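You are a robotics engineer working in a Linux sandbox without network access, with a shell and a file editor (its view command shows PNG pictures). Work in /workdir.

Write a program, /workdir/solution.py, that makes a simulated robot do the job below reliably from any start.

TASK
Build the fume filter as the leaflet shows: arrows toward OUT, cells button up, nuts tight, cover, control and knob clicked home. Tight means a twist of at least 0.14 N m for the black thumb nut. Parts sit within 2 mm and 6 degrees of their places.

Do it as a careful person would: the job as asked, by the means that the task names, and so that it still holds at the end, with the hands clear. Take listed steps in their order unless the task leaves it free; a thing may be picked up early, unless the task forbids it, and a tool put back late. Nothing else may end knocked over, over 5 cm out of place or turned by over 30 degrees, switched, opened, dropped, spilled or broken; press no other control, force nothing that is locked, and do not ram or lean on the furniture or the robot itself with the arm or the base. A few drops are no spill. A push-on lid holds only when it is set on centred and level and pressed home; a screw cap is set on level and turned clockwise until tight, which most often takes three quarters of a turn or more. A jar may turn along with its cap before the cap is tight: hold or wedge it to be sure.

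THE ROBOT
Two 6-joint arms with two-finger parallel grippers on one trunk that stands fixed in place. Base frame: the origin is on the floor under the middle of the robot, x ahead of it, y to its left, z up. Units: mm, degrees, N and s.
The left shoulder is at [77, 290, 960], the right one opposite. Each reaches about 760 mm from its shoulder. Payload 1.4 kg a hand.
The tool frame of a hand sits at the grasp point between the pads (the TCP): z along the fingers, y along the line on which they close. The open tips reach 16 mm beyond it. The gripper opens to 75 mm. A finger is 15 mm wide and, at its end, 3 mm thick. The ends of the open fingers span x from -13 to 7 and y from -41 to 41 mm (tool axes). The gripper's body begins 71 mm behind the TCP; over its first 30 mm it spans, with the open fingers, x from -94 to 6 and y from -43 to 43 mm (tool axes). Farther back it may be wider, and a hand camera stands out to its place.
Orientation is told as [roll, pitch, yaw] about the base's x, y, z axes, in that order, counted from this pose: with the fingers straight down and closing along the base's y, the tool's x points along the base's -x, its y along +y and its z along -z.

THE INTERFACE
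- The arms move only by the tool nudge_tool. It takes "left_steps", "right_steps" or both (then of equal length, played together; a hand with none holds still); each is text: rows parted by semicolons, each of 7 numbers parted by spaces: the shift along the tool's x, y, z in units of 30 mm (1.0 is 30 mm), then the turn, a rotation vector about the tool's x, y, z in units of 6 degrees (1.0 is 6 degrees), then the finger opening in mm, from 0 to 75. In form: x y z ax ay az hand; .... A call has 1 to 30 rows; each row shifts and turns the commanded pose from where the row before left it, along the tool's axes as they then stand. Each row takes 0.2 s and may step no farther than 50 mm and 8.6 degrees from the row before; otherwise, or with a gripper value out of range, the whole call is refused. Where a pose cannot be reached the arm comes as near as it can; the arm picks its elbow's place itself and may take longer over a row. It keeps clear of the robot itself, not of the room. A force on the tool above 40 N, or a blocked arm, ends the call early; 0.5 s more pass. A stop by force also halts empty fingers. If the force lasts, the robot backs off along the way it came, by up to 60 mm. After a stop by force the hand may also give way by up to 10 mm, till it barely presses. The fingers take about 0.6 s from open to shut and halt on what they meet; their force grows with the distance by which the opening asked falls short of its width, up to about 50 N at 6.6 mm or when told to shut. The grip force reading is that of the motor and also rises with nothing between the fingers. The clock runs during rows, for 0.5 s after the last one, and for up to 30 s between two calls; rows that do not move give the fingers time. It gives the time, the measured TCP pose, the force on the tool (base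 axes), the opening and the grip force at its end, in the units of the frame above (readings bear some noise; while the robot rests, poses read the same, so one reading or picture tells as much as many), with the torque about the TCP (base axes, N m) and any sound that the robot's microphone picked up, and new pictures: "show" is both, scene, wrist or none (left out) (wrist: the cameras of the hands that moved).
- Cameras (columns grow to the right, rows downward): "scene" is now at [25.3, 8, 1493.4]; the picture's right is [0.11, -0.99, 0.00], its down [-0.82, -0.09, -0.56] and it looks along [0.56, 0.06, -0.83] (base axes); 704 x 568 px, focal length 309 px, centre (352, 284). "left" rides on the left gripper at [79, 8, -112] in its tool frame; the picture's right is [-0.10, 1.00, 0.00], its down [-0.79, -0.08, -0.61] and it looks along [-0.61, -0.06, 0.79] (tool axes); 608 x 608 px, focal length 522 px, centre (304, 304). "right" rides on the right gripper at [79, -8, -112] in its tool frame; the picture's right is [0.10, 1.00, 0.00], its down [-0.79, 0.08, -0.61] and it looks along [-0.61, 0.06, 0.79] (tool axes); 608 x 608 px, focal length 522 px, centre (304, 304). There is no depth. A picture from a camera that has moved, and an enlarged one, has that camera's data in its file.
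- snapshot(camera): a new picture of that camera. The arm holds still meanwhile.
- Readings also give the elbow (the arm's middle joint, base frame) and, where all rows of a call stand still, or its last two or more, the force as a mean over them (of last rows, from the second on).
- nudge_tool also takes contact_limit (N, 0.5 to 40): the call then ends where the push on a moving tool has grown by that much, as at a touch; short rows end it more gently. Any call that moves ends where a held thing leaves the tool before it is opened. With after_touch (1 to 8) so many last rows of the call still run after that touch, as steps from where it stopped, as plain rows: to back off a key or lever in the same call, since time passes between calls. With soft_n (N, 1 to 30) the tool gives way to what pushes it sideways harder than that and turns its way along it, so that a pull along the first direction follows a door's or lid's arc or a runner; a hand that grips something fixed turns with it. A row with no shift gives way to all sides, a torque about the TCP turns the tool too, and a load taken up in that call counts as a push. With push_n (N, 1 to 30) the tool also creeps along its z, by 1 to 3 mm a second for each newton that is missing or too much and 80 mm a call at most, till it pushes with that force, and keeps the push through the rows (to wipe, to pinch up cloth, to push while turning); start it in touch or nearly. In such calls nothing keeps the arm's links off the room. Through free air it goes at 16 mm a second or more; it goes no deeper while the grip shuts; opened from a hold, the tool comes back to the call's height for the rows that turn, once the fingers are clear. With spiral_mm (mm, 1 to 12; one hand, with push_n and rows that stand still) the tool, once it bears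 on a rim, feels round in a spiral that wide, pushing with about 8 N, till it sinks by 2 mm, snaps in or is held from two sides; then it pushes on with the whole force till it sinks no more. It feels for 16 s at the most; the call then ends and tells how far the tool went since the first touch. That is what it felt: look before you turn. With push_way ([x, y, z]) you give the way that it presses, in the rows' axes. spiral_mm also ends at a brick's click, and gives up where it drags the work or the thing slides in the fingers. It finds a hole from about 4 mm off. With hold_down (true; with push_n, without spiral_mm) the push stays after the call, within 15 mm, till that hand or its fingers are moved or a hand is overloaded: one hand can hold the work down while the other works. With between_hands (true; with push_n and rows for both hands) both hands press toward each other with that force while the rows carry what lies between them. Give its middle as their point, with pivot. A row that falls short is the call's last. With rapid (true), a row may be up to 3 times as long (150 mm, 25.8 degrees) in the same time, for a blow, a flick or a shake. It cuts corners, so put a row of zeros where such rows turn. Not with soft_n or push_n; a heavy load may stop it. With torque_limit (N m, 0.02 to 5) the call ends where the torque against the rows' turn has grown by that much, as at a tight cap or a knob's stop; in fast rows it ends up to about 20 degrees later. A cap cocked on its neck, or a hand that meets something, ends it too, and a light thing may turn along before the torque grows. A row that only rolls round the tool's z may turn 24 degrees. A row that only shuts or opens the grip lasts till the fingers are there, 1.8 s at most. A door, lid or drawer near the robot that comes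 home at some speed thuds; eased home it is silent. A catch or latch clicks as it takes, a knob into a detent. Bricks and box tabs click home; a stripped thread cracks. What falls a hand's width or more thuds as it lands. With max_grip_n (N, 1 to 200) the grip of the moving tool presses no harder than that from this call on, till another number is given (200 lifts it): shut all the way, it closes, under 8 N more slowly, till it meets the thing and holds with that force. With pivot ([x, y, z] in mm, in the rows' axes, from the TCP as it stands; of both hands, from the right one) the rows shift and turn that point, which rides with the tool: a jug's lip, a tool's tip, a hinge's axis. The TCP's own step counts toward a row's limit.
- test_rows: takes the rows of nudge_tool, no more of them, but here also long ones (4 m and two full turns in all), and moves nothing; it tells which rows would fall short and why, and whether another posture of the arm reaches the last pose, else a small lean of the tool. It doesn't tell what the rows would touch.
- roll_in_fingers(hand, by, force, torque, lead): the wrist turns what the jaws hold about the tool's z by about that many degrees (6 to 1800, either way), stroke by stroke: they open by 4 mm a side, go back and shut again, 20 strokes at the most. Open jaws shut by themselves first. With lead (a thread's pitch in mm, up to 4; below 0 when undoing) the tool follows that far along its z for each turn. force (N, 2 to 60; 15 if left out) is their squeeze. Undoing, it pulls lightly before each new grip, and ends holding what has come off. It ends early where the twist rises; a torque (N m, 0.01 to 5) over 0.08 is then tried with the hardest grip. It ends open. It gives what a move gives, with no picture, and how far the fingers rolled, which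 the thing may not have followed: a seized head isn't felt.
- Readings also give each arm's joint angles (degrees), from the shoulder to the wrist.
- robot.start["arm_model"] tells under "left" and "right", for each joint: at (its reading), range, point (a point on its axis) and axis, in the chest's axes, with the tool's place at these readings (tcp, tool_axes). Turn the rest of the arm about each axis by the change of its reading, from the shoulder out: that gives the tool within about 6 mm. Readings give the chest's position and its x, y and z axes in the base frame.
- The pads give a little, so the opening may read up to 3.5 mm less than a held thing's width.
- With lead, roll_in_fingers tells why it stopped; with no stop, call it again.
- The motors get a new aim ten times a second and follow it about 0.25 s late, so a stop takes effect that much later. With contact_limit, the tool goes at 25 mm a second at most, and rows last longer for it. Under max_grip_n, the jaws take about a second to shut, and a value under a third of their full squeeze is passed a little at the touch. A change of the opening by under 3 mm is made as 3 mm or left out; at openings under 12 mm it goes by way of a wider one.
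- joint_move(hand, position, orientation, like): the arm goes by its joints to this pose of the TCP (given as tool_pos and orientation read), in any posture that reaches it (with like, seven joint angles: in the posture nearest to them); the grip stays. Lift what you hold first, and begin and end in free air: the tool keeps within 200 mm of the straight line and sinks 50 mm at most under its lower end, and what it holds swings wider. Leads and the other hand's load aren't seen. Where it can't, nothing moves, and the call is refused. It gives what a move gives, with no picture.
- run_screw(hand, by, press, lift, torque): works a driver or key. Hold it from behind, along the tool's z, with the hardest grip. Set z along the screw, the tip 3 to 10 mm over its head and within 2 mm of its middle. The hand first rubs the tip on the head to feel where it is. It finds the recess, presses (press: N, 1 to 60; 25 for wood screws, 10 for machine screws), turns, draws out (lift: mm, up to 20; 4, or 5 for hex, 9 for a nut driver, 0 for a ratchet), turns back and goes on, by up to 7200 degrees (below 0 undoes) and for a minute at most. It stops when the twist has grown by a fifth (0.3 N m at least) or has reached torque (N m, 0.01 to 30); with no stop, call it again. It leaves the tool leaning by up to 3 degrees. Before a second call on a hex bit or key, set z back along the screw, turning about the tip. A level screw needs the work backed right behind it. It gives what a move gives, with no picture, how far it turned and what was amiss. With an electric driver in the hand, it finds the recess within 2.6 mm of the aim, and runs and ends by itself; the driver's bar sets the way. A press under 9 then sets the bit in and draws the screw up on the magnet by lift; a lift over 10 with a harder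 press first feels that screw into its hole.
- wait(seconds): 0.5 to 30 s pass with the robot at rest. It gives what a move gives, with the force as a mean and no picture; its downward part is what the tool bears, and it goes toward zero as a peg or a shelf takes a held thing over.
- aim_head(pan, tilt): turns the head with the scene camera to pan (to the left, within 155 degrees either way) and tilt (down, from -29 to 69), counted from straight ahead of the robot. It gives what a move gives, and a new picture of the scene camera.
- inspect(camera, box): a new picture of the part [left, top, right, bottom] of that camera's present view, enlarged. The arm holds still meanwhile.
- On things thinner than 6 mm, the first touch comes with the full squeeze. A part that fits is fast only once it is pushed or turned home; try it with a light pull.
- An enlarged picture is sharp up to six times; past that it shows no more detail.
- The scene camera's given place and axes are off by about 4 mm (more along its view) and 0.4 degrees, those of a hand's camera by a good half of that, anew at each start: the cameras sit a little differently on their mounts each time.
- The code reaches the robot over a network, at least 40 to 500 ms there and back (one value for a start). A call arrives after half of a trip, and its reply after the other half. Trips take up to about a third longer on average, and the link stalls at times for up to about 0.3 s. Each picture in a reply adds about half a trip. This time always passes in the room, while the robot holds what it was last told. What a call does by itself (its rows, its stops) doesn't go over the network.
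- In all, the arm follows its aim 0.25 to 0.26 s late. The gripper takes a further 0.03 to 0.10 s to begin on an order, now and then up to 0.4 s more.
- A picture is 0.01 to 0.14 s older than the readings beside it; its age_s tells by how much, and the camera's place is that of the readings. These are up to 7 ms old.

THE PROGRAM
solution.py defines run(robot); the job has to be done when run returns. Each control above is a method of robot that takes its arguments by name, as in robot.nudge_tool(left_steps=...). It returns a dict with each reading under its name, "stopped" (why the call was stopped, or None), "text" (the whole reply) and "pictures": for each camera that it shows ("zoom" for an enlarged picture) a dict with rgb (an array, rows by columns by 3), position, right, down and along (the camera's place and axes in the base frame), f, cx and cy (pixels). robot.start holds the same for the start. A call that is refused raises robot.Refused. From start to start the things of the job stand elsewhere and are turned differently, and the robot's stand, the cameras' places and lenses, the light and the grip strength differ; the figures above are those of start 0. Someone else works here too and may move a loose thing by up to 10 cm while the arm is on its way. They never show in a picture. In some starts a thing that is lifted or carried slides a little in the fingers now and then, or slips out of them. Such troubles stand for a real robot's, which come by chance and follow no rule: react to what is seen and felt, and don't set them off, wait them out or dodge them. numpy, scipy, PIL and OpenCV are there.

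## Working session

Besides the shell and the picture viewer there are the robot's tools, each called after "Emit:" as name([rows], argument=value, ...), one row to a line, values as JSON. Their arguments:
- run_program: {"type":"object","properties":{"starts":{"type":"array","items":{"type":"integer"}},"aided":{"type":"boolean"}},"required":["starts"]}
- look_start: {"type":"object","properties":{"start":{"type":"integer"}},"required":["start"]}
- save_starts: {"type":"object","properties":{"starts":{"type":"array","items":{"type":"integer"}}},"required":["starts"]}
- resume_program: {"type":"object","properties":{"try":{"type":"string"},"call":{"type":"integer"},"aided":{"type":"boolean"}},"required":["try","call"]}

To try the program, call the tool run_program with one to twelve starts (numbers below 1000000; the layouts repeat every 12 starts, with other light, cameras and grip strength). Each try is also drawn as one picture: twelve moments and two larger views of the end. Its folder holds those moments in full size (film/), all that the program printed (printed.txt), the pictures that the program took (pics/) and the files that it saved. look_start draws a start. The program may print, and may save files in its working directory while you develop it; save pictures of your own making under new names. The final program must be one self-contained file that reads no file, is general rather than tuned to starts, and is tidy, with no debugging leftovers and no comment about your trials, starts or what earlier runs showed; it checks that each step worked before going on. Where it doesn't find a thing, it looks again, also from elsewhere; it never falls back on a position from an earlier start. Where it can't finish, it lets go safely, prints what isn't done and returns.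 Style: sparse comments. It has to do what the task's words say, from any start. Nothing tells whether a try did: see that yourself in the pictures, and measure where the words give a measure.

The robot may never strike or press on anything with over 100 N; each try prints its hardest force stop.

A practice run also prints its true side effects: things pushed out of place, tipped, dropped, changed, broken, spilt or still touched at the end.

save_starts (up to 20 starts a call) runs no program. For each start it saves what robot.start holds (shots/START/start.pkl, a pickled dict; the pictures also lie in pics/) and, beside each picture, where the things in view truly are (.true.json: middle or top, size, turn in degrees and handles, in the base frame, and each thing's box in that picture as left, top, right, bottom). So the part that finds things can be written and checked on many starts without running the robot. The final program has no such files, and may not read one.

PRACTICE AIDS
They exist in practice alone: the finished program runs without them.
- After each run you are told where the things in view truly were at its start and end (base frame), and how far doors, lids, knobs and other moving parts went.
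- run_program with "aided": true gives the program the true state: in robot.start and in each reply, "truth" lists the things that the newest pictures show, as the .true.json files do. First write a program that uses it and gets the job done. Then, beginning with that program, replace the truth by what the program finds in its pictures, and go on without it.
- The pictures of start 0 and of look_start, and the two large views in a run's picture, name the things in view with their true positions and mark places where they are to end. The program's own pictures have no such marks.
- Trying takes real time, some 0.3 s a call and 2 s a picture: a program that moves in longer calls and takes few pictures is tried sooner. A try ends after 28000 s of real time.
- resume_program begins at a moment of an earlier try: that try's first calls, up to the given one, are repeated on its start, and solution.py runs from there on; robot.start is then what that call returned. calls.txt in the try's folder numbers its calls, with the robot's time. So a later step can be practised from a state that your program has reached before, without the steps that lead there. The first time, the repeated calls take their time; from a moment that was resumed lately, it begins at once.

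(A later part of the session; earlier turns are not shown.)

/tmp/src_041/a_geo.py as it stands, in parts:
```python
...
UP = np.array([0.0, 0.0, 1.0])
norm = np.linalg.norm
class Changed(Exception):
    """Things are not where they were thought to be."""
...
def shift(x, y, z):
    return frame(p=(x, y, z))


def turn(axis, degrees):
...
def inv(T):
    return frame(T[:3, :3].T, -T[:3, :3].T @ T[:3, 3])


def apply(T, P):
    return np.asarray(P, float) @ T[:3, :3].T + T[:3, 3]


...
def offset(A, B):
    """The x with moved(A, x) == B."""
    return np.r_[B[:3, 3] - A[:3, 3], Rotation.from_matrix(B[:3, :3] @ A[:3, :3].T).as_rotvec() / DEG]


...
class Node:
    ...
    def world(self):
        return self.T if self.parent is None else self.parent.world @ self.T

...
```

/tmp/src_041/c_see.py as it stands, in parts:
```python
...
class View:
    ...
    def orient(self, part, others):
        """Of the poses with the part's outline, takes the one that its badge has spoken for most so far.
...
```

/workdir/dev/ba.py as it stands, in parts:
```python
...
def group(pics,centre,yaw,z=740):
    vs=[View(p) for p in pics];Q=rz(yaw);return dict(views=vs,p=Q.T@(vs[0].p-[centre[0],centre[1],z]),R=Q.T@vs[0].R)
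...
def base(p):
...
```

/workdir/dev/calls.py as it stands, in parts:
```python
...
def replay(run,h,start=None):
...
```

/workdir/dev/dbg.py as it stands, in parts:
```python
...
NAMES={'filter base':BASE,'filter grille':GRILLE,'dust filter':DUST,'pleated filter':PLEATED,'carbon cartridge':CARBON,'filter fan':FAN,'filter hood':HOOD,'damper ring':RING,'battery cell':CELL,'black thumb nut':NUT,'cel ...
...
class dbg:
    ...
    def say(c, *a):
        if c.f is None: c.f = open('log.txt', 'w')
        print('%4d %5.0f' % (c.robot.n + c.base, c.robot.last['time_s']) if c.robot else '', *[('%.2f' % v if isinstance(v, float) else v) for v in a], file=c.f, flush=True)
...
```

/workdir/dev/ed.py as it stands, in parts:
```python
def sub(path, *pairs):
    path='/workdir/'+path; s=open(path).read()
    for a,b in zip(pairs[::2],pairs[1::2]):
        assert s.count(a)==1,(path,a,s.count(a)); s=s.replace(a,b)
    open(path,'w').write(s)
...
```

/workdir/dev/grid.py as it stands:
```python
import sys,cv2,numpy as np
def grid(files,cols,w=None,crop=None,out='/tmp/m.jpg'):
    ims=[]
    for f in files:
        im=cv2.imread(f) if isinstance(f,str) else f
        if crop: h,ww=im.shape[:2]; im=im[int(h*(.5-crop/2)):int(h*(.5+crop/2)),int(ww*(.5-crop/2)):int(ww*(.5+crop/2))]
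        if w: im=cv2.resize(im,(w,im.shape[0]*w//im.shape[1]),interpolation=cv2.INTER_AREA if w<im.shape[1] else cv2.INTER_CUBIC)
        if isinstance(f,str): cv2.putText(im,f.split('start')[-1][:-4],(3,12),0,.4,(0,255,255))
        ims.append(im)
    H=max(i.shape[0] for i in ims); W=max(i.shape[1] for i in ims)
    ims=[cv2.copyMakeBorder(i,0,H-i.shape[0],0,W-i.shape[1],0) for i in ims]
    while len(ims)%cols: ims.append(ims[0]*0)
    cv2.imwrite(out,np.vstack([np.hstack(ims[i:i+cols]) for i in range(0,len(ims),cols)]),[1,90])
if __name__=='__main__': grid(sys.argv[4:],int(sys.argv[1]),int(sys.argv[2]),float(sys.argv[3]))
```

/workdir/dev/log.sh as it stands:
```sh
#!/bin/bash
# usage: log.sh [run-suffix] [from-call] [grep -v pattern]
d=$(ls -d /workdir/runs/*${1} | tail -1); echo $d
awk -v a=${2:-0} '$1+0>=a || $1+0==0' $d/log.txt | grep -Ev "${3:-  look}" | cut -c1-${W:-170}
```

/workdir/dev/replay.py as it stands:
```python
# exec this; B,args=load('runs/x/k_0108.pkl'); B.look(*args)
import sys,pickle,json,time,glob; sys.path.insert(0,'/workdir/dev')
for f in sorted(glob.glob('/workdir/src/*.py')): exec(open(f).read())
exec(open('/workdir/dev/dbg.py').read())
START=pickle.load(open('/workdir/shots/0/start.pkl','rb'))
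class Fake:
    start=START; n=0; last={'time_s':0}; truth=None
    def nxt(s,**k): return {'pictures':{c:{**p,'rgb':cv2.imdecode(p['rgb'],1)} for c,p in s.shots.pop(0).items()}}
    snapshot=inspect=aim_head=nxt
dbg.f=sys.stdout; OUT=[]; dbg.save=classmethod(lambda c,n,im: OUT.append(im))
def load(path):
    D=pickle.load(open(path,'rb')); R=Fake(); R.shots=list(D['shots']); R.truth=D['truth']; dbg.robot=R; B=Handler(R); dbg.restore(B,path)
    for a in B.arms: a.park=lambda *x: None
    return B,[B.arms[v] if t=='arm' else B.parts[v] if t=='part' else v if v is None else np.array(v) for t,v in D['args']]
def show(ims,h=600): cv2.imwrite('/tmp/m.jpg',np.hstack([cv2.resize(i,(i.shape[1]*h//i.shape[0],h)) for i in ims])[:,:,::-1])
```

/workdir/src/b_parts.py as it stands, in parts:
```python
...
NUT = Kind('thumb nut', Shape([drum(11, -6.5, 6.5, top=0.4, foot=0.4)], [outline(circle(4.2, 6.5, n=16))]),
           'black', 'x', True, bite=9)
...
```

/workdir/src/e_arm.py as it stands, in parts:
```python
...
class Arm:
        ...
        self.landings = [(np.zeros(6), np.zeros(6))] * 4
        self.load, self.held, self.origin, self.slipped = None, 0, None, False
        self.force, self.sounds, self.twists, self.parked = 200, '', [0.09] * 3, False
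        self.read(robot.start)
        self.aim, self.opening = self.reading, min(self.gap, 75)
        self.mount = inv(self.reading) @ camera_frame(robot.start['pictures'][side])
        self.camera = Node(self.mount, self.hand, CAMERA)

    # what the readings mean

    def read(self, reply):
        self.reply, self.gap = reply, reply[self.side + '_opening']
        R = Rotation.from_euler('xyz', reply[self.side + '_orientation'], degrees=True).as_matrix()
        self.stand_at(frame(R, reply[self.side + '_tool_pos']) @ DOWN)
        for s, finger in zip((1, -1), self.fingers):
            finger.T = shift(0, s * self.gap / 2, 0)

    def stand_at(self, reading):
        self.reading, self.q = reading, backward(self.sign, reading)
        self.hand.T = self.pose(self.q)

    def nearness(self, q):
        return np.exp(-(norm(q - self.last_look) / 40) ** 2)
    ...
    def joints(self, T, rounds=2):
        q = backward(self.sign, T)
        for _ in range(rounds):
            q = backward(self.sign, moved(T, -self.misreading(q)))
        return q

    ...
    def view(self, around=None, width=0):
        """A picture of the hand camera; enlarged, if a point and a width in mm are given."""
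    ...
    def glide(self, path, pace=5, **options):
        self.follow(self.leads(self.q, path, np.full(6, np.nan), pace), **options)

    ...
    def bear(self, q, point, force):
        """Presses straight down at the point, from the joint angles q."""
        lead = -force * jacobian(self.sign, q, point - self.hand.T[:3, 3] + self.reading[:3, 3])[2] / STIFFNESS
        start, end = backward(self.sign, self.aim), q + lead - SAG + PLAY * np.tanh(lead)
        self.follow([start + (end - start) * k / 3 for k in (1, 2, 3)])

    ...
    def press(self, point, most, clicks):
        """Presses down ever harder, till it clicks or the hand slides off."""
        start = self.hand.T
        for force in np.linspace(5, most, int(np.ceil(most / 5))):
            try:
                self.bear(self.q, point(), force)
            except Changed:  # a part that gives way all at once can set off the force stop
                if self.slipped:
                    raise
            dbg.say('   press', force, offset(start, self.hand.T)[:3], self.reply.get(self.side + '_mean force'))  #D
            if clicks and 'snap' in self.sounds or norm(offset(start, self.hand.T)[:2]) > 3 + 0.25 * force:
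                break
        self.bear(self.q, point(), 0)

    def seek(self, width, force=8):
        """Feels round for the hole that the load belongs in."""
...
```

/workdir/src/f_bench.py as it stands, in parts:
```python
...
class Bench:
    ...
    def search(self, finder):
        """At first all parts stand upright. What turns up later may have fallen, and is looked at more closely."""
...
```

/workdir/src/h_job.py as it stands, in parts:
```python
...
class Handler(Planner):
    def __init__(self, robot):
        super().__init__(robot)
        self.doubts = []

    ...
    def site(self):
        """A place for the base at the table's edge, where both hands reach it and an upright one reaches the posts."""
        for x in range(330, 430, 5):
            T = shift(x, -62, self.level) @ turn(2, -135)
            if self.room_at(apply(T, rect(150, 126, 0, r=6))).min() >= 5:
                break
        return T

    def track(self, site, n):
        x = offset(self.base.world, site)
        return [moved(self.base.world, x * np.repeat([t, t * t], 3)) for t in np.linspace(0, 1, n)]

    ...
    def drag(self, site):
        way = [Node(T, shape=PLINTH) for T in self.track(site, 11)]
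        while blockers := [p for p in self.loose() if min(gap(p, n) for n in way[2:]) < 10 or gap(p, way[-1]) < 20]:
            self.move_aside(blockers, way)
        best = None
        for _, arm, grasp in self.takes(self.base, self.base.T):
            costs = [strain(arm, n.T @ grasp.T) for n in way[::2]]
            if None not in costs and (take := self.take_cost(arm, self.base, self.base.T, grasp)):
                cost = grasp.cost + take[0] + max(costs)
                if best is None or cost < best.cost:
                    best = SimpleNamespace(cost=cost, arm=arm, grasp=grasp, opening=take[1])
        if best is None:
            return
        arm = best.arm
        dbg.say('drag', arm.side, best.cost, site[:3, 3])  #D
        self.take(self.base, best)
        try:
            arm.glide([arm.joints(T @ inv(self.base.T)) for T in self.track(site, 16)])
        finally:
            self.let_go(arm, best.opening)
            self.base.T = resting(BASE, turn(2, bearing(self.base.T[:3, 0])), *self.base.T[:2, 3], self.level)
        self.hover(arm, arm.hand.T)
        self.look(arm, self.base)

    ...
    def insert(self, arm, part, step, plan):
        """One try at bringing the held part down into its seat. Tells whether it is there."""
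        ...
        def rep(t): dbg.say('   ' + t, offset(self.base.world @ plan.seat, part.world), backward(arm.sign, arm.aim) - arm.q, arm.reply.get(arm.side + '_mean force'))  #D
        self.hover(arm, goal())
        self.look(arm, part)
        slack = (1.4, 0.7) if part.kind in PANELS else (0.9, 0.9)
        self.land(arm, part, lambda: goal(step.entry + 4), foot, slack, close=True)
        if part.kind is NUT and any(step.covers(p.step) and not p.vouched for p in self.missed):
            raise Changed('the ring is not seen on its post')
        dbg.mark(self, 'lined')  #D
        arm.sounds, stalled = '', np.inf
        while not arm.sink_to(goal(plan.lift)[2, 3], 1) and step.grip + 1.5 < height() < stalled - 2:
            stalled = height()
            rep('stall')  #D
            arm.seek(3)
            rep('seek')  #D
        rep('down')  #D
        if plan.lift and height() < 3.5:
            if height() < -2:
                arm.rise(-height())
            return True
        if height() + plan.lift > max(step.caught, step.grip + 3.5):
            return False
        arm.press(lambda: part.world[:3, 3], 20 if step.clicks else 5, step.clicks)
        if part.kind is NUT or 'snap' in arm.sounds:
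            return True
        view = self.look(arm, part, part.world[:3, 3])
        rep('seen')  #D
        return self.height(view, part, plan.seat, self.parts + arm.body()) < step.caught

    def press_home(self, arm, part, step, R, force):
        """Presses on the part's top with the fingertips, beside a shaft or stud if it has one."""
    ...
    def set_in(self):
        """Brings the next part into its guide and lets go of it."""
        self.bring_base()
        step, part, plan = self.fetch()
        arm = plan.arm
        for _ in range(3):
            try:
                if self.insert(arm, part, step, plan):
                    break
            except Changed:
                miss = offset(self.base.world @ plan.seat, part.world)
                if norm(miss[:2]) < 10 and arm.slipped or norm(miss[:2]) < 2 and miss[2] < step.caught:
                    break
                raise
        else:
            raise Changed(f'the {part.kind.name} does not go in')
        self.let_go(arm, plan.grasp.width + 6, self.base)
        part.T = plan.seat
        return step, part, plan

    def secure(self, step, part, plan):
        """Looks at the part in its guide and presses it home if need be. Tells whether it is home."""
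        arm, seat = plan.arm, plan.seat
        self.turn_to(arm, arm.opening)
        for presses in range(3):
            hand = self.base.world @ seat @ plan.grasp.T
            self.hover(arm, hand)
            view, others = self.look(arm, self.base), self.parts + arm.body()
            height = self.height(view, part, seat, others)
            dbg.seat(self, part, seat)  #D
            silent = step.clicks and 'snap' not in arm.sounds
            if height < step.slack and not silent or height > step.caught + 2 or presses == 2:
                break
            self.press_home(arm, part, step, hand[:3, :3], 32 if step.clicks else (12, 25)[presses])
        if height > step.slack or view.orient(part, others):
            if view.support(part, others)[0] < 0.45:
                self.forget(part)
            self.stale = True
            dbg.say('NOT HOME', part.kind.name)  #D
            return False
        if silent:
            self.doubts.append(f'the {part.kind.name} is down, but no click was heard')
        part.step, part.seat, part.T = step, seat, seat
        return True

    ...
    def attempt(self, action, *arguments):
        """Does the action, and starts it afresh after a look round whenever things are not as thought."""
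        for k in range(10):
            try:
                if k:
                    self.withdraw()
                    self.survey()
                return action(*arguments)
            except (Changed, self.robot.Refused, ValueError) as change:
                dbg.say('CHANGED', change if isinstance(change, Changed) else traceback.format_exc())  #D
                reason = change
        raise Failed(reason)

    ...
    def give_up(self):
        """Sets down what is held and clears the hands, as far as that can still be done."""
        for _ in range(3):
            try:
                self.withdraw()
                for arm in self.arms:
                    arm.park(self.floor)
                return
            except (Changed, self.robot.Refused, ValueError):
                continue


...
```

```bash
cd /workdir; python - <<'E'
import pickle, numpy as np
c=pickle.load(open('runs/043_start121/calls.pkl','rb'))
for i in range(1030,1078):
    n,a,r=c[i]
    if n in('snapshot',):
        print(i,n,[(t['name'][:9],t['centre'],t['yaw'],t['tilt']) for t in r['truth'] if t['name'] in('filter base','speed control')])
    elif n!='inspect':
        s='right' if 'right_steps' in a or a.get('hand')=='right' or n=='wait' else 'left'
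        print(i,n[:5],s[0],a.get(s+'_steps','').count(';')+1,{k:v for k,v in a.items() if 'steps' not in k and k not in('position','orientation','hand','seconds')} or '',np.round(r[s+'_tool_pos']).astype(int).tolist(),r[s+'_opening'],np.round(r[s+'_wrist_force']).astype(int).tolist(),r.get('heard') or '')
E
```

```text
1030 snapshot [('filter ba', [432.0, -65.0, 780.0], -133.0, 0)]
1031 nudge r 15  [445, -190, 792] 48.4 [0, 0, 2] 
1032 wait r 1  [445, -190, 792] 48.4 [0, 0, 2] 
1033 snapshot [('filter ba', [432.0, -65.0, 780.0], -133.0, 0)]
1034 nudge r 4  [446, -190, 777] 48.4 [1, 1, 2] 
1035 nudge r 4  [446, -190, 766] 48.4 [0, 1, 2] 
1036 nudge r 1 {'max_grip_n': 30} [445, -190, 765] 29.3 [-3, -1, 3] 
1037 nudge r 2  [445, -190, 765] 29.3 [-3, -1, 3] 
1038 nudge r 12  [444, -191, 866] 29.3 [2, 1, -2] 
1039 joint r 1  [444, -190, 866] 29.3 [0, -1, 0] 
1040 nudge r 30  [386, -108, 870] 29.3 [6, 4, 0] 
1041 nudge r 13  [366, -56, 872] 29.3 [4, 3, -1] 
1042 snapshot [('filter ba', [432.0, -65.0, 780.0], -133.0, 0)]
1043 nudge r 17  [367, -55, 785] 29.3 [0, 1, 2] 
1044 wait r 1  [367, -55, 785] 29.3 [-1, 1, 1] 
1045 snapshot [('filter ba', [432.0, -65.0, 780.0], -133.0, 0)]
1047 nudge r 11  [368, -56, 874] 29.3 [0, 0, -3] 
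1048 joint r 1  [368, -56, 874] 29.3 [1, -1, 0] 
1049 nudge r 17  [368, -57, 788] 29.3 [-2, 0, 2] 
1050 wait r 1  [368, -57, 787] 29.3 [-1, 0, 2] 
1051 snapshot [('filter ba', [432.0, -65.0, 780.0], -133.0, 0)]
1053 nudge r 4  [368, -58, 782] 29.3 [-2, 0, 5] 
1054 nudge r 3  [367, -58, 781] 29.3 [-3, -1, 8] 
1055 nudge r 1 {'push_n': 8, 'spiral_mm': 3, 'push_way': [0.007259550374858022, -0.010051239701734375, 0.9999231328001232]} [368, -59, 780] 29.3 [-7, -1, 10] 
1056 joint r 1  [368, -58, 781] 29.3 [-2, 0, 2] 
1057 nudge r 3  [368, -57, 781] 29.3 [-1, 0, 2] 
1058 nudge r 3  [368, -58, 781] 29.3 [-1, 0, 5] 
1059 nudge r 5  [366, -58, 780] 29.3 [-1, 2, 8] 
1060 nudge r 5  [365, -58, 779] 29.3 [-1, 1, 14] 
1061 nudge r 5  [364, -57, 778] 29.3 [0, 2, 19] 
1062 nudge r 5  [362, -59, 776] 29.3 [-1, 1, 24] 
1063 nudge r 5  [365, -57, 774] 29.3 [1, 0, 2] snap
1064 nudge r 12  [351, -65, 858] 29.3 [0, 0, -8] 
1065 nudge r 5  [341, -70, 863] 29.3 [-1, -1, -6] 
1066 joint r 1  [339, -69, 861] 29.3 [-1, 0, -3] 
1067 nudge r 30  [428, -228, 862] 29.3 [-6, 0, -4] 
1068 nudge r 2  [428, -227, 862] 29.3 [-7, -2, -4] 
1069 nudge r 18  [430, -226, 784] 29.3 [0, 2, 3] 
1070 wait r 1  [430, -226, 784] 29.3 [-1, 2, 3] 
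1071 nudge r 10  [433, -225, 861] 29.3 [-1, 0, -7] 
1072 joint r 1  [436, -222, 859] 29.3 [-1, 0, -4] 
1073 nudge r 19  [423, -229, 776] 29.3 [1, 1, 2] 
1074 wait r 1  [423, -229, 776] 29.3 [2, 0, 1] 
1075 nudge r 3  [424, -228, 770] 29.3 [0, 2, 2] 
1076 nudge r 3  [424, -228, 769] 29.3 [1, 2, 7] 
1077 nudge r 3  [425, -228, 769] 29.3 [0, 0, 10] 
```

```bash
cd /workdir; W=260 dev/log.sh 043_start120 1141 'zzz' | awk '$1+0<=1195' | sed 's/  */ /g; s/ \(hood\|plea\|dust\|carb\|gril\|fan\|cell\|spee\|thum\|knob\):[0-9.]*\(\[[^]]*\]\)\?//g' | cut -c1-150 | head -40; ls runs/043_start120/l_11[5-8]*| tr '\n' ' '; W=260 dev/log.sh 043_start130 585 'zzz' | awk '$1+0<=660' | sed 's/  */ /g; s/ \(hood\|plea\|dust\|gril\|cell\|spee\|thum\|knob\|damp\):[0-9.]*\(\[[^]]*\]\)\?//g' | cut -c1-130 | head -48
```

```text
/workdir/runs/043_start120
1141 2247 refound damper ring [440.1 280.1 744.3] [-0. -0. 1.] 1.49 (array([440. , 280.1, 744.3]), array([0., 0., 1.]), 1.48)
1141 2247 STRAYED damper ring
1141 2247 survey level 740.34 missing [] real 1471
1141 2247 fetch damper ring [440. 280.1 744.3] left 1.80 18.05 10.00
1144 2269 look l [ 0.1 -0.1 0.7 0. -0. -0. ] damp:0.99
1147 2277 settle [-0.5 -0.9 -2.5] 0.54 [ 0.1 0.3 0.2 -0.4 0. -0. ] [ 2. 36. 108. 25. 91. 5.]
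1148 2277 look l [-0.2 -0.1 0.2 0. 0. 0. ] damp:0.97
1148 2277 landed [-1.3 -1.5 -2.3 0. 0.1 0.2] 1.07
1149 2280 take damper ring [-2. -1.7 0.8 0. 0.2 0.2]
1151 2284 gap 16.90 18.05 11.10
1155 2291 look l [ 0.2 -0.1 -0.3 -0.3 -0.4 -0. ] base:0.68 damp:0.97 damp:0.95
1157 2297 settle [3.6 0.7 0.7] 4.09 [-0.3 0.1 -0.3 -0.1 0.1 -0. ] [45. 50. 62. 56. 90. 7.]
1161 2304 settle [ 0.4 -0.5 -0. ] 0.66 [ 0.1 -0.3 0.5 -0.6 0.1 -0. ] [45. 50. 63. 56. 90. 7.]
1162 2304 look l [ 0. 0.2 -0.2 -0. -0.1 0. ] base:0.67 damp:0.93 damp:0.90
1163 2304 look l [ 0.1 -0. -0.3 -0.1 -0. -0. ] damp:0.98
1163 2304 landed [ 0.3 0.4 0. -0.8 -1.1 -0.1] 0.73
1163 2304 MARK lined
1165 2310 stall [ 2.6 -1.8 10.2 -1.6 -1.7 -0.2] [-0.2 2.9 1.3 -1.7 -0.6 -0.4] [2.51, -3.44, 11.37]
1166 2324 > nudge_tool the left tool went since the first touch: [2.8, -2.5, -14.3] | stopped in row 1 (left hand): it sank and bears again, or is hel
1167 2326 seek [ 4.8 -5.8 -2.1 -3. -2.6 -0.4] [0. 0. 0. 0. 0. 0.] None
1167 2326 down [ 4.8 -5.8 -2.1 -3. -2.6 -0.4] [0. 0. 0. 0. 0. 0.] None
1168 2328 press 5.00 [ 0.3 1.4 -1.8] [-0.04, 0.02, 6.74]
1170 2330 look l [ 0.1 -0. -0.2 0.1 0.1 0. ] base:0.70 damp:0.96 damp:0.81
1171 2330 look l [ 0.1 -0. -0.2 0. -0. -0. ] damp:0.91
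1171 2330 seen [ 5.3 -5.5 -2.9 -2.9 -2.4 -0.3] [-0.1 -0.2 0.3 -0.1 -0.1 -0.1] [-0.27, 0.23, 1.25]
1171 2330 sits 0.56 [ 0. 0. 11.3 -0.1 0.1 -0. ]
1177 2339 look l [ 0. 0.1 -0.8 -0. 0. 0. ] base:0.68 damp:0.86 damp:0.34[-2.1 0.9 2.9 -2.1 -1.1 0. ]
1177 2339 sits 0.26 [-0.4 0. 12.9 -0. 0.1 0. ]
1177 2339 SEAT damper ring [ 0. -32. 65.] [-1.5 5.3 7.8 -4.8 1.6 -0.1] true [ -1.3 -24. 70. ] yaw 175.00 tilt 90 [798.0, 821.0] real 1557
1177 2339 NOT HOME damper ring
1184 2351 base? 0 0.73 [ 1.3 2.3 -0.1 0. -0.1 -0.1]
1184 2351 survey level 740.34 missing [] real 1563
1184 2351 fetch damper ring [ -1.5 -26.7 72.8] right 4.80 18.05 22.04
1187 2364 look r [ 0.3 -0.7 0.5 0.3 -0.5 -0. ] base:0.71 damp:0.88 damp:0.33[-3.4 -0.6 -5.8 0.9 0.6 0.3]
1187 2364 CHANGED the damper ring is not where it was
1194 2373 base? 0 0.68 [ 0.7 -0. 0. -0. 0.1 0.2]
1194 2373 survey level 740.34 missing ['damper ring'] real 1580
1194 2373 look around damper ring
runs/043_start120/l_1155.jpg runs/043_start120/l_1162.jpg runs/043_start120/l_1163.jpg runs/043_start120/l_1170.jpg runs/043_start120/l_1171.jpg runs/043_start120/l_1177.jpg runs/043_start120/l_1187.jpg /workdir/runs/043_start130
 588 964 settle [0.7 1.1 0.3] 1.78 [-0.2 -0. -0. 0.1 -0.1 -0. ] [38. 57. 55. 51. 86. -4.]
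 592 973 settle [-0.1 -0.8 -0.1] 0.95 [ 0.1 -0.1 0.3 -0.3 -0. -0.1] [38. 57. 55. 51. 86. -4.]
 593 973 look l [-0.2 0.9 0.3 -0.2 -0. -0. ] base:0.69
 594 973 look l [ 0.1 -0.1 -0. 0. -0. -0. ]
 594 973 landed [-1.4 -0. 0.8 -0.5 -0.4 -0.4] 1.47
 598 982 settle [-0. -0.9 -0.2] 1.02 [ 0.1 0.2 -0.3 0.1 -0. -0.1] [38. 59. 53. 53. 86. -4.]
 602 990 settle [1.6 0.3 1.1] 2.01 [-0.1 -0. -0.1 -0. 0. 0.1] [38. 58. 53. 52. 86. -4.]
 606 998 settle [ 0.4 -1. 0.3] 0.91 [ 0.1 0.3 -0.7 0.4 -0.1 -0.3] [38. 59. 52. 53. 86. -4.]
 607 998 look l [ 0.1 0.4 -0.1 -0. 0. 0. ] base:0.69
 608 998 look l [ 0.1 -0. -0.1 0. -0. -0. ]
 608 998 landed [-0.1 -1. 0.5 0.1 -0.1 -0.5] 0.98
 608 998 MARK lined
 610 1002 down [ 0.8 0.9 6.1 0.2 -0.1 -0.6] [-0.1 1.2 1.5 -1.6 -0.5 0. ] [-0.32, -0.42, 2.95]
 617 1010 look l [-0.2 0.5 0.8 0.4 0.4 -0.1] base:0.25
 617 1010 CHANGED the base is not where it was
 624 1019 base? 0 0.69 [ 6.9 3.6 -0.3 0.2 -0.1 0.3]
 625 1019 audit [('pleat', 0.88, 126.0), ('grill', 0.93, 86.0)]
 625 1019 survey level 738.63 missing [] real 705
 628 1027 look l [-0.1 0.2 -0.2 0. -0. 0. ] base:0.70[-0.6 3.2 0. -0. 0. 0.3]
 628 1027 sits 0.83 [-0. -0.1 0.3 -0.2 -0.1 0.1]
 628 1027 SEAT dust filter [-44.6 10. 31. ] [-0. -0.1 0.3 -0.2 -0.1 0.1] true [-44.2 10.7 31. ] yaw 0.00 tilt 0 [746.0, 796.0] rea
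 628 1027 drag right 1.37 [425. -62. 738.6]
 633 1043 look r [-0.1 0.3 -0.6 -0.5 -0.3 -0. ] base:0.78[ 1. -1.9 0. 0. 0. -0. ]
 635 1047 settle [ 1.4 -1.4 1. ] 0.88 [-0.1 0.1 -0.5 0.4 0.3 -0.1] [36. 52. 60. 66. 91. 29.]
 636 1047 look r [ 0.1 0.2 0.2 -0.1 -0.1 -0. ] base:0.78
 636 1047 landed [ 1.7 -1. 1.6 -0.5 -0.3 -0. ] 0.84
 640 1052 take base [ 3.5 -0.5 0.3 -0.2 -0.7 -0. ]
 642 1055 gap 11.20 12.00 48.40
 649 1066 look r [-0.2 -0.2 -0.6 0.2 0.1 0. ] base:0.77
 649 1066 drag right 1.58 [425. -62. 738.6]
 652 1074 look r [ 0.2 0.1 0.6 0. -0.3 -0. ] base:0.78
 654 1078 settle [-0.6 0.3 1.3] 0.19 [-0. -0.5 0.6 -0.4 -0.2 -0.1] [35. 49. 66. 63. 91. 43.]
 655 1078 look r [ 0. -0.3 0.1 -0.1 -0. -0. ] base:0.79
 655 1078 landed [-0.5 -0.8 1.3 0.2 -0.1 0. ] 0.49
 659 1083 take base [ 1. 0.6 -1.1 0.4 -0.3 0.1]
```

```bash
cd /workdir; python dev/grid.py 4 400 0 runs/043_start120/l_1162.jpg runs/043_start120/l_1163.jpg runs/043_start120/l_1171.jpg runs/043_start120/l_1177.jpg; python - <<'E'
import pickle, numpy as np
c=pickle.load(open('runs/043_start130/calls.pkl','rb')); last=None
for i in range(100,1000):
    n,a,r=c[i]
    if n=='snapshot':
        b=[(t['centre'][:2],t['yaw']) for t in r['truth'] if t['name']=='filter base']
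        if b and (last is None or np.abs(np.r_[b[0][0],b[0][1]]-last).max()>1.5): print(i,b[0],end='; '); last=np.r_[b[0][0],b[0][1]]
c=pickle.load(open('runs/043_start120/calls.pkl','rb'))
print()
for i in range(1156,1178):
    n,a,r=c[i]
    if n in('snapshot','inspect'): print(i,[(t['centre'],t['yaw'],t['tilt']) for t in r['truth'] if t['name'] in('filter base','damper ring')])
E
```

```text
103 ([618.0, -9.0], -94.0); 165 ([426.0, -57.0], -134.0); 616 ([433.0, -49.0], -133.0); 648 ([433.0, -51.0], -134.0); 760 ([429.0, -52.0], -132.0); 
1161 [([422.0, -55.0, 780.0], -132.0, 0), ([461.0, -91.0, 805.0], -153.0, 0), ([400.0, -35.0, 828.0], -11.0, 1)]
1162 [([422.0, -55.0, 780.0], -132.0, 0), ([461.0, -91.0, 805.0], -153.0, 0), ([400.0, -35.0, 828.0], -11.0, 1)]
1169 [([422.0, -55.0, 780.0], -132.0, 0), ([461.0, -91.0, 805.0], -153.0, 0), ([404.0, -39.0, 810.0], 37.0, 85)]
1170 [([422.0, -55.0, 780.0], -132.0, 0), ([461.0, -91.0, 805.0], -153.0, 0), ([404.0, -39.0, 810.0], 37.0, 85)]
1176 [([422.0, -55.0, 780.0], -132.0, 0), ([460.0, -91.0, 805.0], -153.0, 0), ([405.0, -38.0, 810.0], 43.0, 90)]
```

View /tmp/m.jpg

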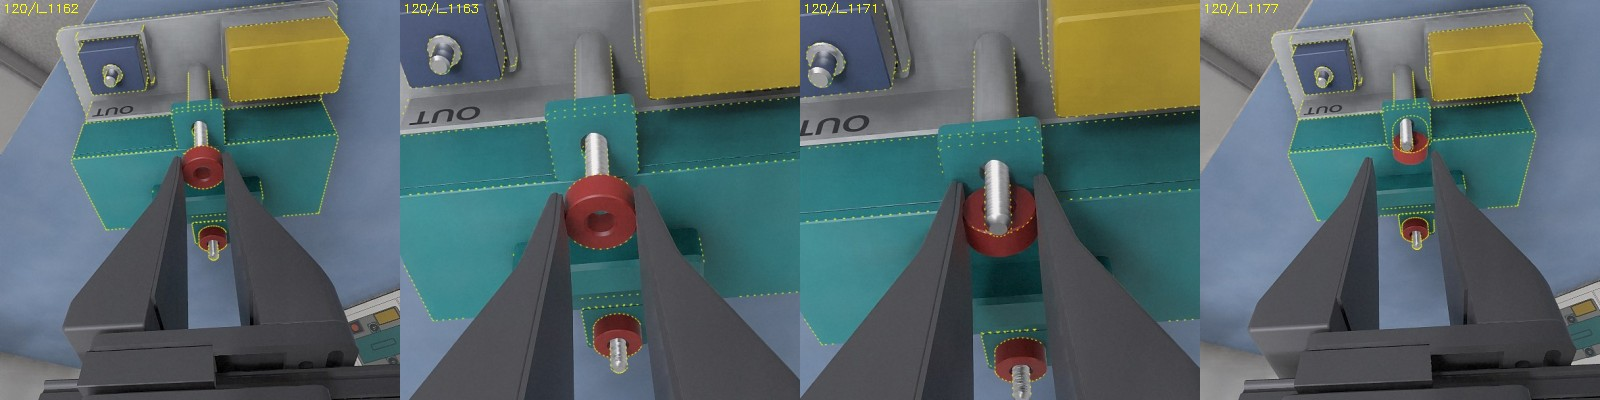

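```bash
cd /workdir; cat > dev/t_ring.py <<'E'
exec(open('/workdir/dev/replay.py').read())
import pickle,re,sys
np.set_printoptions(precision=1)
KIND=sys.argv[1]; rows=[]
for run in sys.argv[2:]:
 for d in sorted(glob.glob(f'runs/{run}_start*')):
  L=open(d+'/log.txt').read().split('\n'); c=None; cur=''
  for j,l in enumerate(L):
    if ' fetch ' in l: cur=l
    if 'MARK lined' in l and KIND in cur:
        k=int(l.split()[0]); c=c or pickle.load(open(d+'/calls.pkl','rb'))
        S=pickle.load(open(f'{d}/m_{k:04d}.pkl','rb'))
        name,ref,v=[p for p in S['parts'] if p[1] in (0,1)][0]
        H=S['arms'][ref][2]; W=H@v['T']; Bm=[p for p in S['parts'] if p[0]=='base'][0][2]['T']
        tr=c[k-1][2]['truth']; b=[t for t in tr if t['name']=='filter base']
        if not b: continue
        Bt=shift(*b[0]['centre'][:2],740)@turn(2,b[0]['yaw'])
        m=[t for t in tr if NAMES.get(t['name']) and NAMES[t['name']].name==name]
        if not m: continue
        t=max(m,key=lambda t:t['centre'][2])
        e=Bm[:3,:3]@(apply(inv(Bt),t['centre'])-apply(inv(Bm),W[:3,3]))
        y=H[:3,1]; x=np.cross(y,-UP)
        nxt=[q for q in L[j+1:j+3] if 'down' in q or 'stall' in q][0]
        dn=np.array(re.search(r'\[([^]]*)\]',nxt).group(1).split(),float)
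        ld=np.array(re.search(r'\[([^]]*)\]',L[j-1]).group(1).split(),float)
        lean=np.degrees(np.arcsin(H[:3,2]@x))
        rows.append([ref,lean,e@x,e@y,e[2],ld[:3]@x,ld[:3]@y,dn[:3]@x,dn[:3]@y,'stall' in nxt,v['T'][0,3],v['T'][2,3]])
        if 'stall' in nxt or abs(e@x)>1.5: print(d[-12:],k,np.array(rows[-1]))
R=np.array(rows)
for nm,s in (('left',R[:,0]==0),('right',R[:,0]==1),('lean+',R[:,1]>4),('lean0',abs(R[:,1])<4),('lean-',R[:,1]<-4)):
    if s.any(): print(nm,s.sum(),'mean',R[s,1:].mean(0),'sd',R[s,2:9].std(0))
E
echo "arm lean | err along, across, z | landed a,c | down a,c | stall | held x z"; python dev/t_ring.py damper 036 039 040 041 042 043
```

```text
arm lean | err along, across, z | landed a,c | down a,c | stall | held x z
s/036_start6 893 [ 1.  -9.  -1.7  0.6  0.1  0.1  0.9  0.4  0.8  0.  -0.  12.2]
041_start106 807 [  0.  -19.2  -0.8  -0.9   0.6   0.2  -0.8   0.1  -0.5   1.    1.2  14.4]
/041_start98 844 [ 1.   0.4  1.5  0.6  0.7 -0.8  0.8 -0.2 -0.1  0.  -0.5 12. ]
043_start120 1163 [  0.  -10.   -1.9  -0.3  -0.1   0.    0.5  -3.1   0.4   1.   -0.8  14.9]
043_start127 1020 [ 1.  -0.2 -1.9  0.6  0.8  0.2 -0.8  0.1  0.6  0.   2.  14.1]
left 3 mean [-12.9  -1.3  -0.6  -0.    0.2  -0.3  -0.7   0.    0.7   0.2  13.8] sd [0.5 0.2 0.5 0.2 0.6 1.8 0.4]
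right 57 mean [-5.5 -0.1  0.   0.4  0.   0.1  0.1  0.2  0.   0.1 13. ] sd [0.7 0.5 0.7 0.5 0.6 0.6 0.5]
lean0 26 mean [ 0.3  0.1  0.2  0.5  0.1  0.   0.1  0.   0.  -0.3 12.2] sd [0.7 0.5 0.8 0.5 0.6 0.6 0.5]
lean- 34 mean [-10.6  -0.3  -0.1   0.3  -0.    0.1  -0.    0.2   0.1   0.5  13.7] sd [0.7 0.5 0.6 0.6 0.6 0.8 0.5]
```

```bash
cd /workdir; python - <<'E'
import pickle, numpy as np, glob, re
c=pickle.load(open('runs/043_start130/calls.pkl','rb'))
for i in list(range(639,648))+list(range(658,667)):
    n,a,r=c[i]
    if 'right_tool_pos' in r: print(i,n[:5],a.get('right_steps','').count(';')+1,np.round(r['right_tool_pos']).astype(int).tolist(),r['right_orientation'],r['right_opening'],np.round(r['right_wrist_force']).astype(int).tolist())
V=[]
for d in sorted(glob.glob('runs/039_*')+glob.glob('runs/04*_start*')):
    cur=''
    for l in open(d+'/log.txt'):
        if ' fetch ' in l: cur=l.split('fetch ')[1][:6]
        if '  seen [' in l:
            x=np.array(re.search(r'\[([^]]*)\]',l).group(1).split(),float); V.append((round(float(np.hypot(*x[:2])),1),cur,d[-7:],l.split()[0]))
print(len(V),sorted(V)[::-1][:10])
for d in sorted(glob.glob('runs/04*_start*')): print(d[-7:],sum(' drag ' in l for l in open(d+'/log.txt')),end='; ')
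E
grep -n "base?" runs/043_start130/log.txt | head -3; W=200 dev/log.sh 043_start130 660 zzz | awk '$1+0<=670' | sed 's/  */ /g' | cut -c1-100 | head; python - <<'E'
import pickle,glob
for k in (649,740,921):
    f=sorted(glob.glob(f'/workdir/runs/043_start130/k_*.pkl'),key=lambda f:abs(int(f[-8:-4])-k-3))[0]
    S=pickle.load(open(f,'rb'))['S']; T=[p for p in S['parts'] if p[0]=='base'][0][2]['T']; print(f[-8:],T[:3,3].round(1),T[0,:2].round(2))
E
```

```text
639 nudge 3 [413, -23, 799] [-0.2, -2.7, 7.3] 29.4 [0, 1, 2]
640 nudge 1 [413, -23, 798] [-0.1, -2.6, 7.4] 11.2 [-2, -1, 3]
641 nudge 2 [413, -23, 798] [-0.1, -2.6, 7.4] 11.2 [-1, -1, 3]
642 nudge 22 [412, -27, 803] [1.8, -5.4, 5.9] 11.2 [7, 6, 0]
643 nudge 1 [407, -31, 801] [1.2, -4.3, 5.9] 30.1 [3, 4, -1]
644 nudge 2 [407, -32, 801] [1.2, -4.3, 5.8] 30.1 [4, 2, -2]
645 nudge 8 [406, -31, 858] [1.1, -4.1, 6.0] 30.1 [2, 1, -3]
646 joint 1 [406, -31, 858] [1.1, -4.1, 6.0] 30.1 [0, 0, 0]
647 nudge 4 [405, -33, 858] [1.2, -4.3, 5.9] 30.1 [7, 6, 1]
658 nudge 3 [410, -23, 797] [0.9, -2.1, -8.7] 30.1 [1, 0, 2]
659 nudge 1 [409, -23, 795] [0.7, -2.0, -8.7] 11.2 [1, 0, 4]
660 nudge 2 [409, -23, 795] [0.7, -2.0, -8.7] 11.2 [1, 0, 4]
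661 nudge 20 [407, -27, 800] [2.8, -4.3, -9.0] 11.2 [6, 5, 0]
662 nudge 1 [402, -31, 799] [1.8, -3.3, -9.0] 30.4 [4, 3, -1]
663 nudge 2 [402, -31, 799] [1.8, -3.3, -9.0] 30.4 [4, 3, -1]
664 nudge 8 [400, -30, 858] [1.8, -3.3, -8.8] 30.4 [0, 0, -3]
665 joint 1 [400, -31, 857] [1.8, -3.3, -8.8] 30.4 [-1, 1, 0]
666 nudge 4 [400, -32, 858] [1.7, -3.3, -9.0] 30.4 [6, 3, 0]
193 [(7.6, 'damper', 'tart120', '1171'), (2.1, 'hood [', 'start75', '843'), (1.5, 'speed ', 'start75', '724'), (1.5, 'grille', 'start92', '156'), (1.5, 'damper', 'tart110', '948'), (1.4, 'speed ', 'tart102', '674'), (1.4, 'hood [', 'start92', '554'), (1.4, 'grille', 'start88', '233'), (1.4, 'damper', 'tart116', '900'), (1.3, 'hood [', 'tart102', '802')]
start87 1; start88 1; start92 1; start95 1; tart101 1; tart102 1; tart103 1; tart105 1; tart106 1; start98 1; tart110 1; tart111 1; tart115 1; tart116 1; tart117 2; tart120 1; tart121 1; tart124 1; tart126 1; tart127 2; tart130 5; 219: 501   786   base? 0 0.66 [-0.2 -2.6 -0.6  0.2 -0.1 -0.1]
287: 624  1019   base? 0 0.69 [ 6.9  3.6 -0.3  0.2 -0.1  0.3]
456: 954  1535   base? 0 0.70 [ 2.1 -1.6 -0.   0.2 -0.1  0.1]
/workdir/runs/043_start130
 661 1086 gap 11.20 12.00 46.40
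 668 1097 look r [-0.2 0.2 -1. 0. 0.1 -0. ] base:0.77 plea:0.76 knob:0.97 cell:0.84 damp:0.96 gril:0
 668 1097 fetch carbon cartridge [465.8 297. 763.6] left 2.27 15.00 20.08
0652.pkl [437.9 -48.9 738.6] [-0.71  0.71]
0743.pkl [435.6 -47.6 738.9] [-0.71  0.71]
0924.pkl [433.4 -47.2 738.9] [-0.68  0.73]
```

```bash
cd /workdir; python - <<'E'
exec(open('/workdir/dev/ed.py').read())
sub('src/e_arm.py',
"""        start = self.hand.T
        for force in np.linspace(5, most, int(np.ceil(most / 5))):
            try:
                self.bear(self.q, point(), force)
            except Changed:  # a part that gives way all at once can set off the force stop
                if self.slipped:
                    raise
""","""        def bear(force):
            try:
                self.bear(self.q, point(), force)
            except Changed:  # a part that gives way all at once can set off the force stop
                if self.slipped:
                    raise

        start = self.hand.T
        for force in np.linspace(5, most, int(np.ceil(most / 5))):
            bear(force)
""",
"""                break
        self.bear(self.q, point(), 0)
""","""                break
        bear(0)
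""")
sub('src/h_job.py',
"self.doubts = []","self.doubts, self.mishaps = [], (Changed, robot.Refused, ValueError)",
"""            except (Changed, self.robot.Refused, ValueError) as change:""","""            except self.mishaps as change:""",
"""            except (Changed, self.robot.Refused, ValueError):""","""            except self.mishaps:""",
"""        rep('seen')  #D
""","""        rep('seen')  #D
        if norm(offset(self.base.world @ plan.seat, part.world)[:2]) > 4:
            raise Changed(f'the {part.kind.name} has slid down beside its guide')
""",
"""        arm.sounds, stalled = '', np.inf
""","""        stalled = np.inf
""",
"""        arm = plan.arm
        for _ in range(3):
            try:
                if self.insert(arm, part, step, plan):
                    break
            except Changed:
                miss = offset(self.base.world @ plan.seat, part.world)
                if norm(miss[:2]) < 10 and arm.slipped or norm(miss[:2]) < 2 and miss[2] < step.caught:
                    break
                raise
""","""        arm = plan.arm
        arm.sounds = ''
        for _ in range(3):
            try:
                if self.insert(arm, part, step, plan):
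                    break
            except self.mishaps:
                miss = offset(self.base.world @ plan.seat, part.world)
                if norm(miss[:2]) < 10 and (arm.slipped or arm.clicked) or norm(miss[:2]) < 4 and miss[2] < step.caught:
                    break
                raise
""",
"if part.kind is NUT or 'snap' in arm.sounds:","if part.kind is NUT or step.clicks and arm.clicked:",
"""            silent = step.clicks and 'snap' not in arm.sounds
""","""            silent = step.clicks and not arm.clicked
""",
"""        if height > step.slack or view.orient(part, others):
""","""        if (silent or not step.clicks) and (height > step.slack or view.orient(part, others)):
""",
"""            arm.glide([arm.joints(T @ inv(self.base.T)) for T in self.track(site, 16)])
""","""            arm.glide([arm.joints(T @ inv(self.base.T)) for T in self.track(site, 16)])
            short = np.clip(site[:2, 3] - self.base.world[:2, 3], -10, 10)  # by the give of the joints
            dbg.say('  short', short)  #D
            arm.glide([arm.joints(shift(*short * k, 0) @ site @ inv(self.base.T)) for k in (0.3, 0.6, 1)])
""")
sub('src/e_arm.py',
"if clicks and 'snap' in self.sounds or","if clicks and self.clicked or",
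"""    # what the readings mean

""","""    # what the readings mean

    @property
    def clicked(self):
        return 'snap' in self.sounds

""")
E
grep -n "sounds" src/*.py | cut -c1-140; grep -h "heard" runs/04*_start*/log.txt | sed 's/.*heard: //; s/ |.*//' | sort | uniq -c; for d in runs/04[123]_start*; do grep -E "heard|SEAT" $d/log.txt | awk '/heard: .*snap/{s=1} /SEAT/{ if (s) printf "%s ", $4$5; s=0} END{print ""}'; done | sort | uniq -c
```

```text
src/e_arm.py:86:        self.force, self.sounds, self.twists, self.parked = 200, '', [0.09] * 3, False
src/e_arm.py:96:        return 'snap' in self.sounds
src/e_arm.py:161:        self.sounds += str(reply.get('heard', ''))
src/e_arm.py:208:        self.sounds += str(reply.get('heard', ''))
src/h_job.py:272:        arm.sounds = ''
      2 pop
     61 snap
      1 thud
      1 cellcover 
      2 cellcover speedcontrol 
     14 cellcover speedcontrol knob[ 
```

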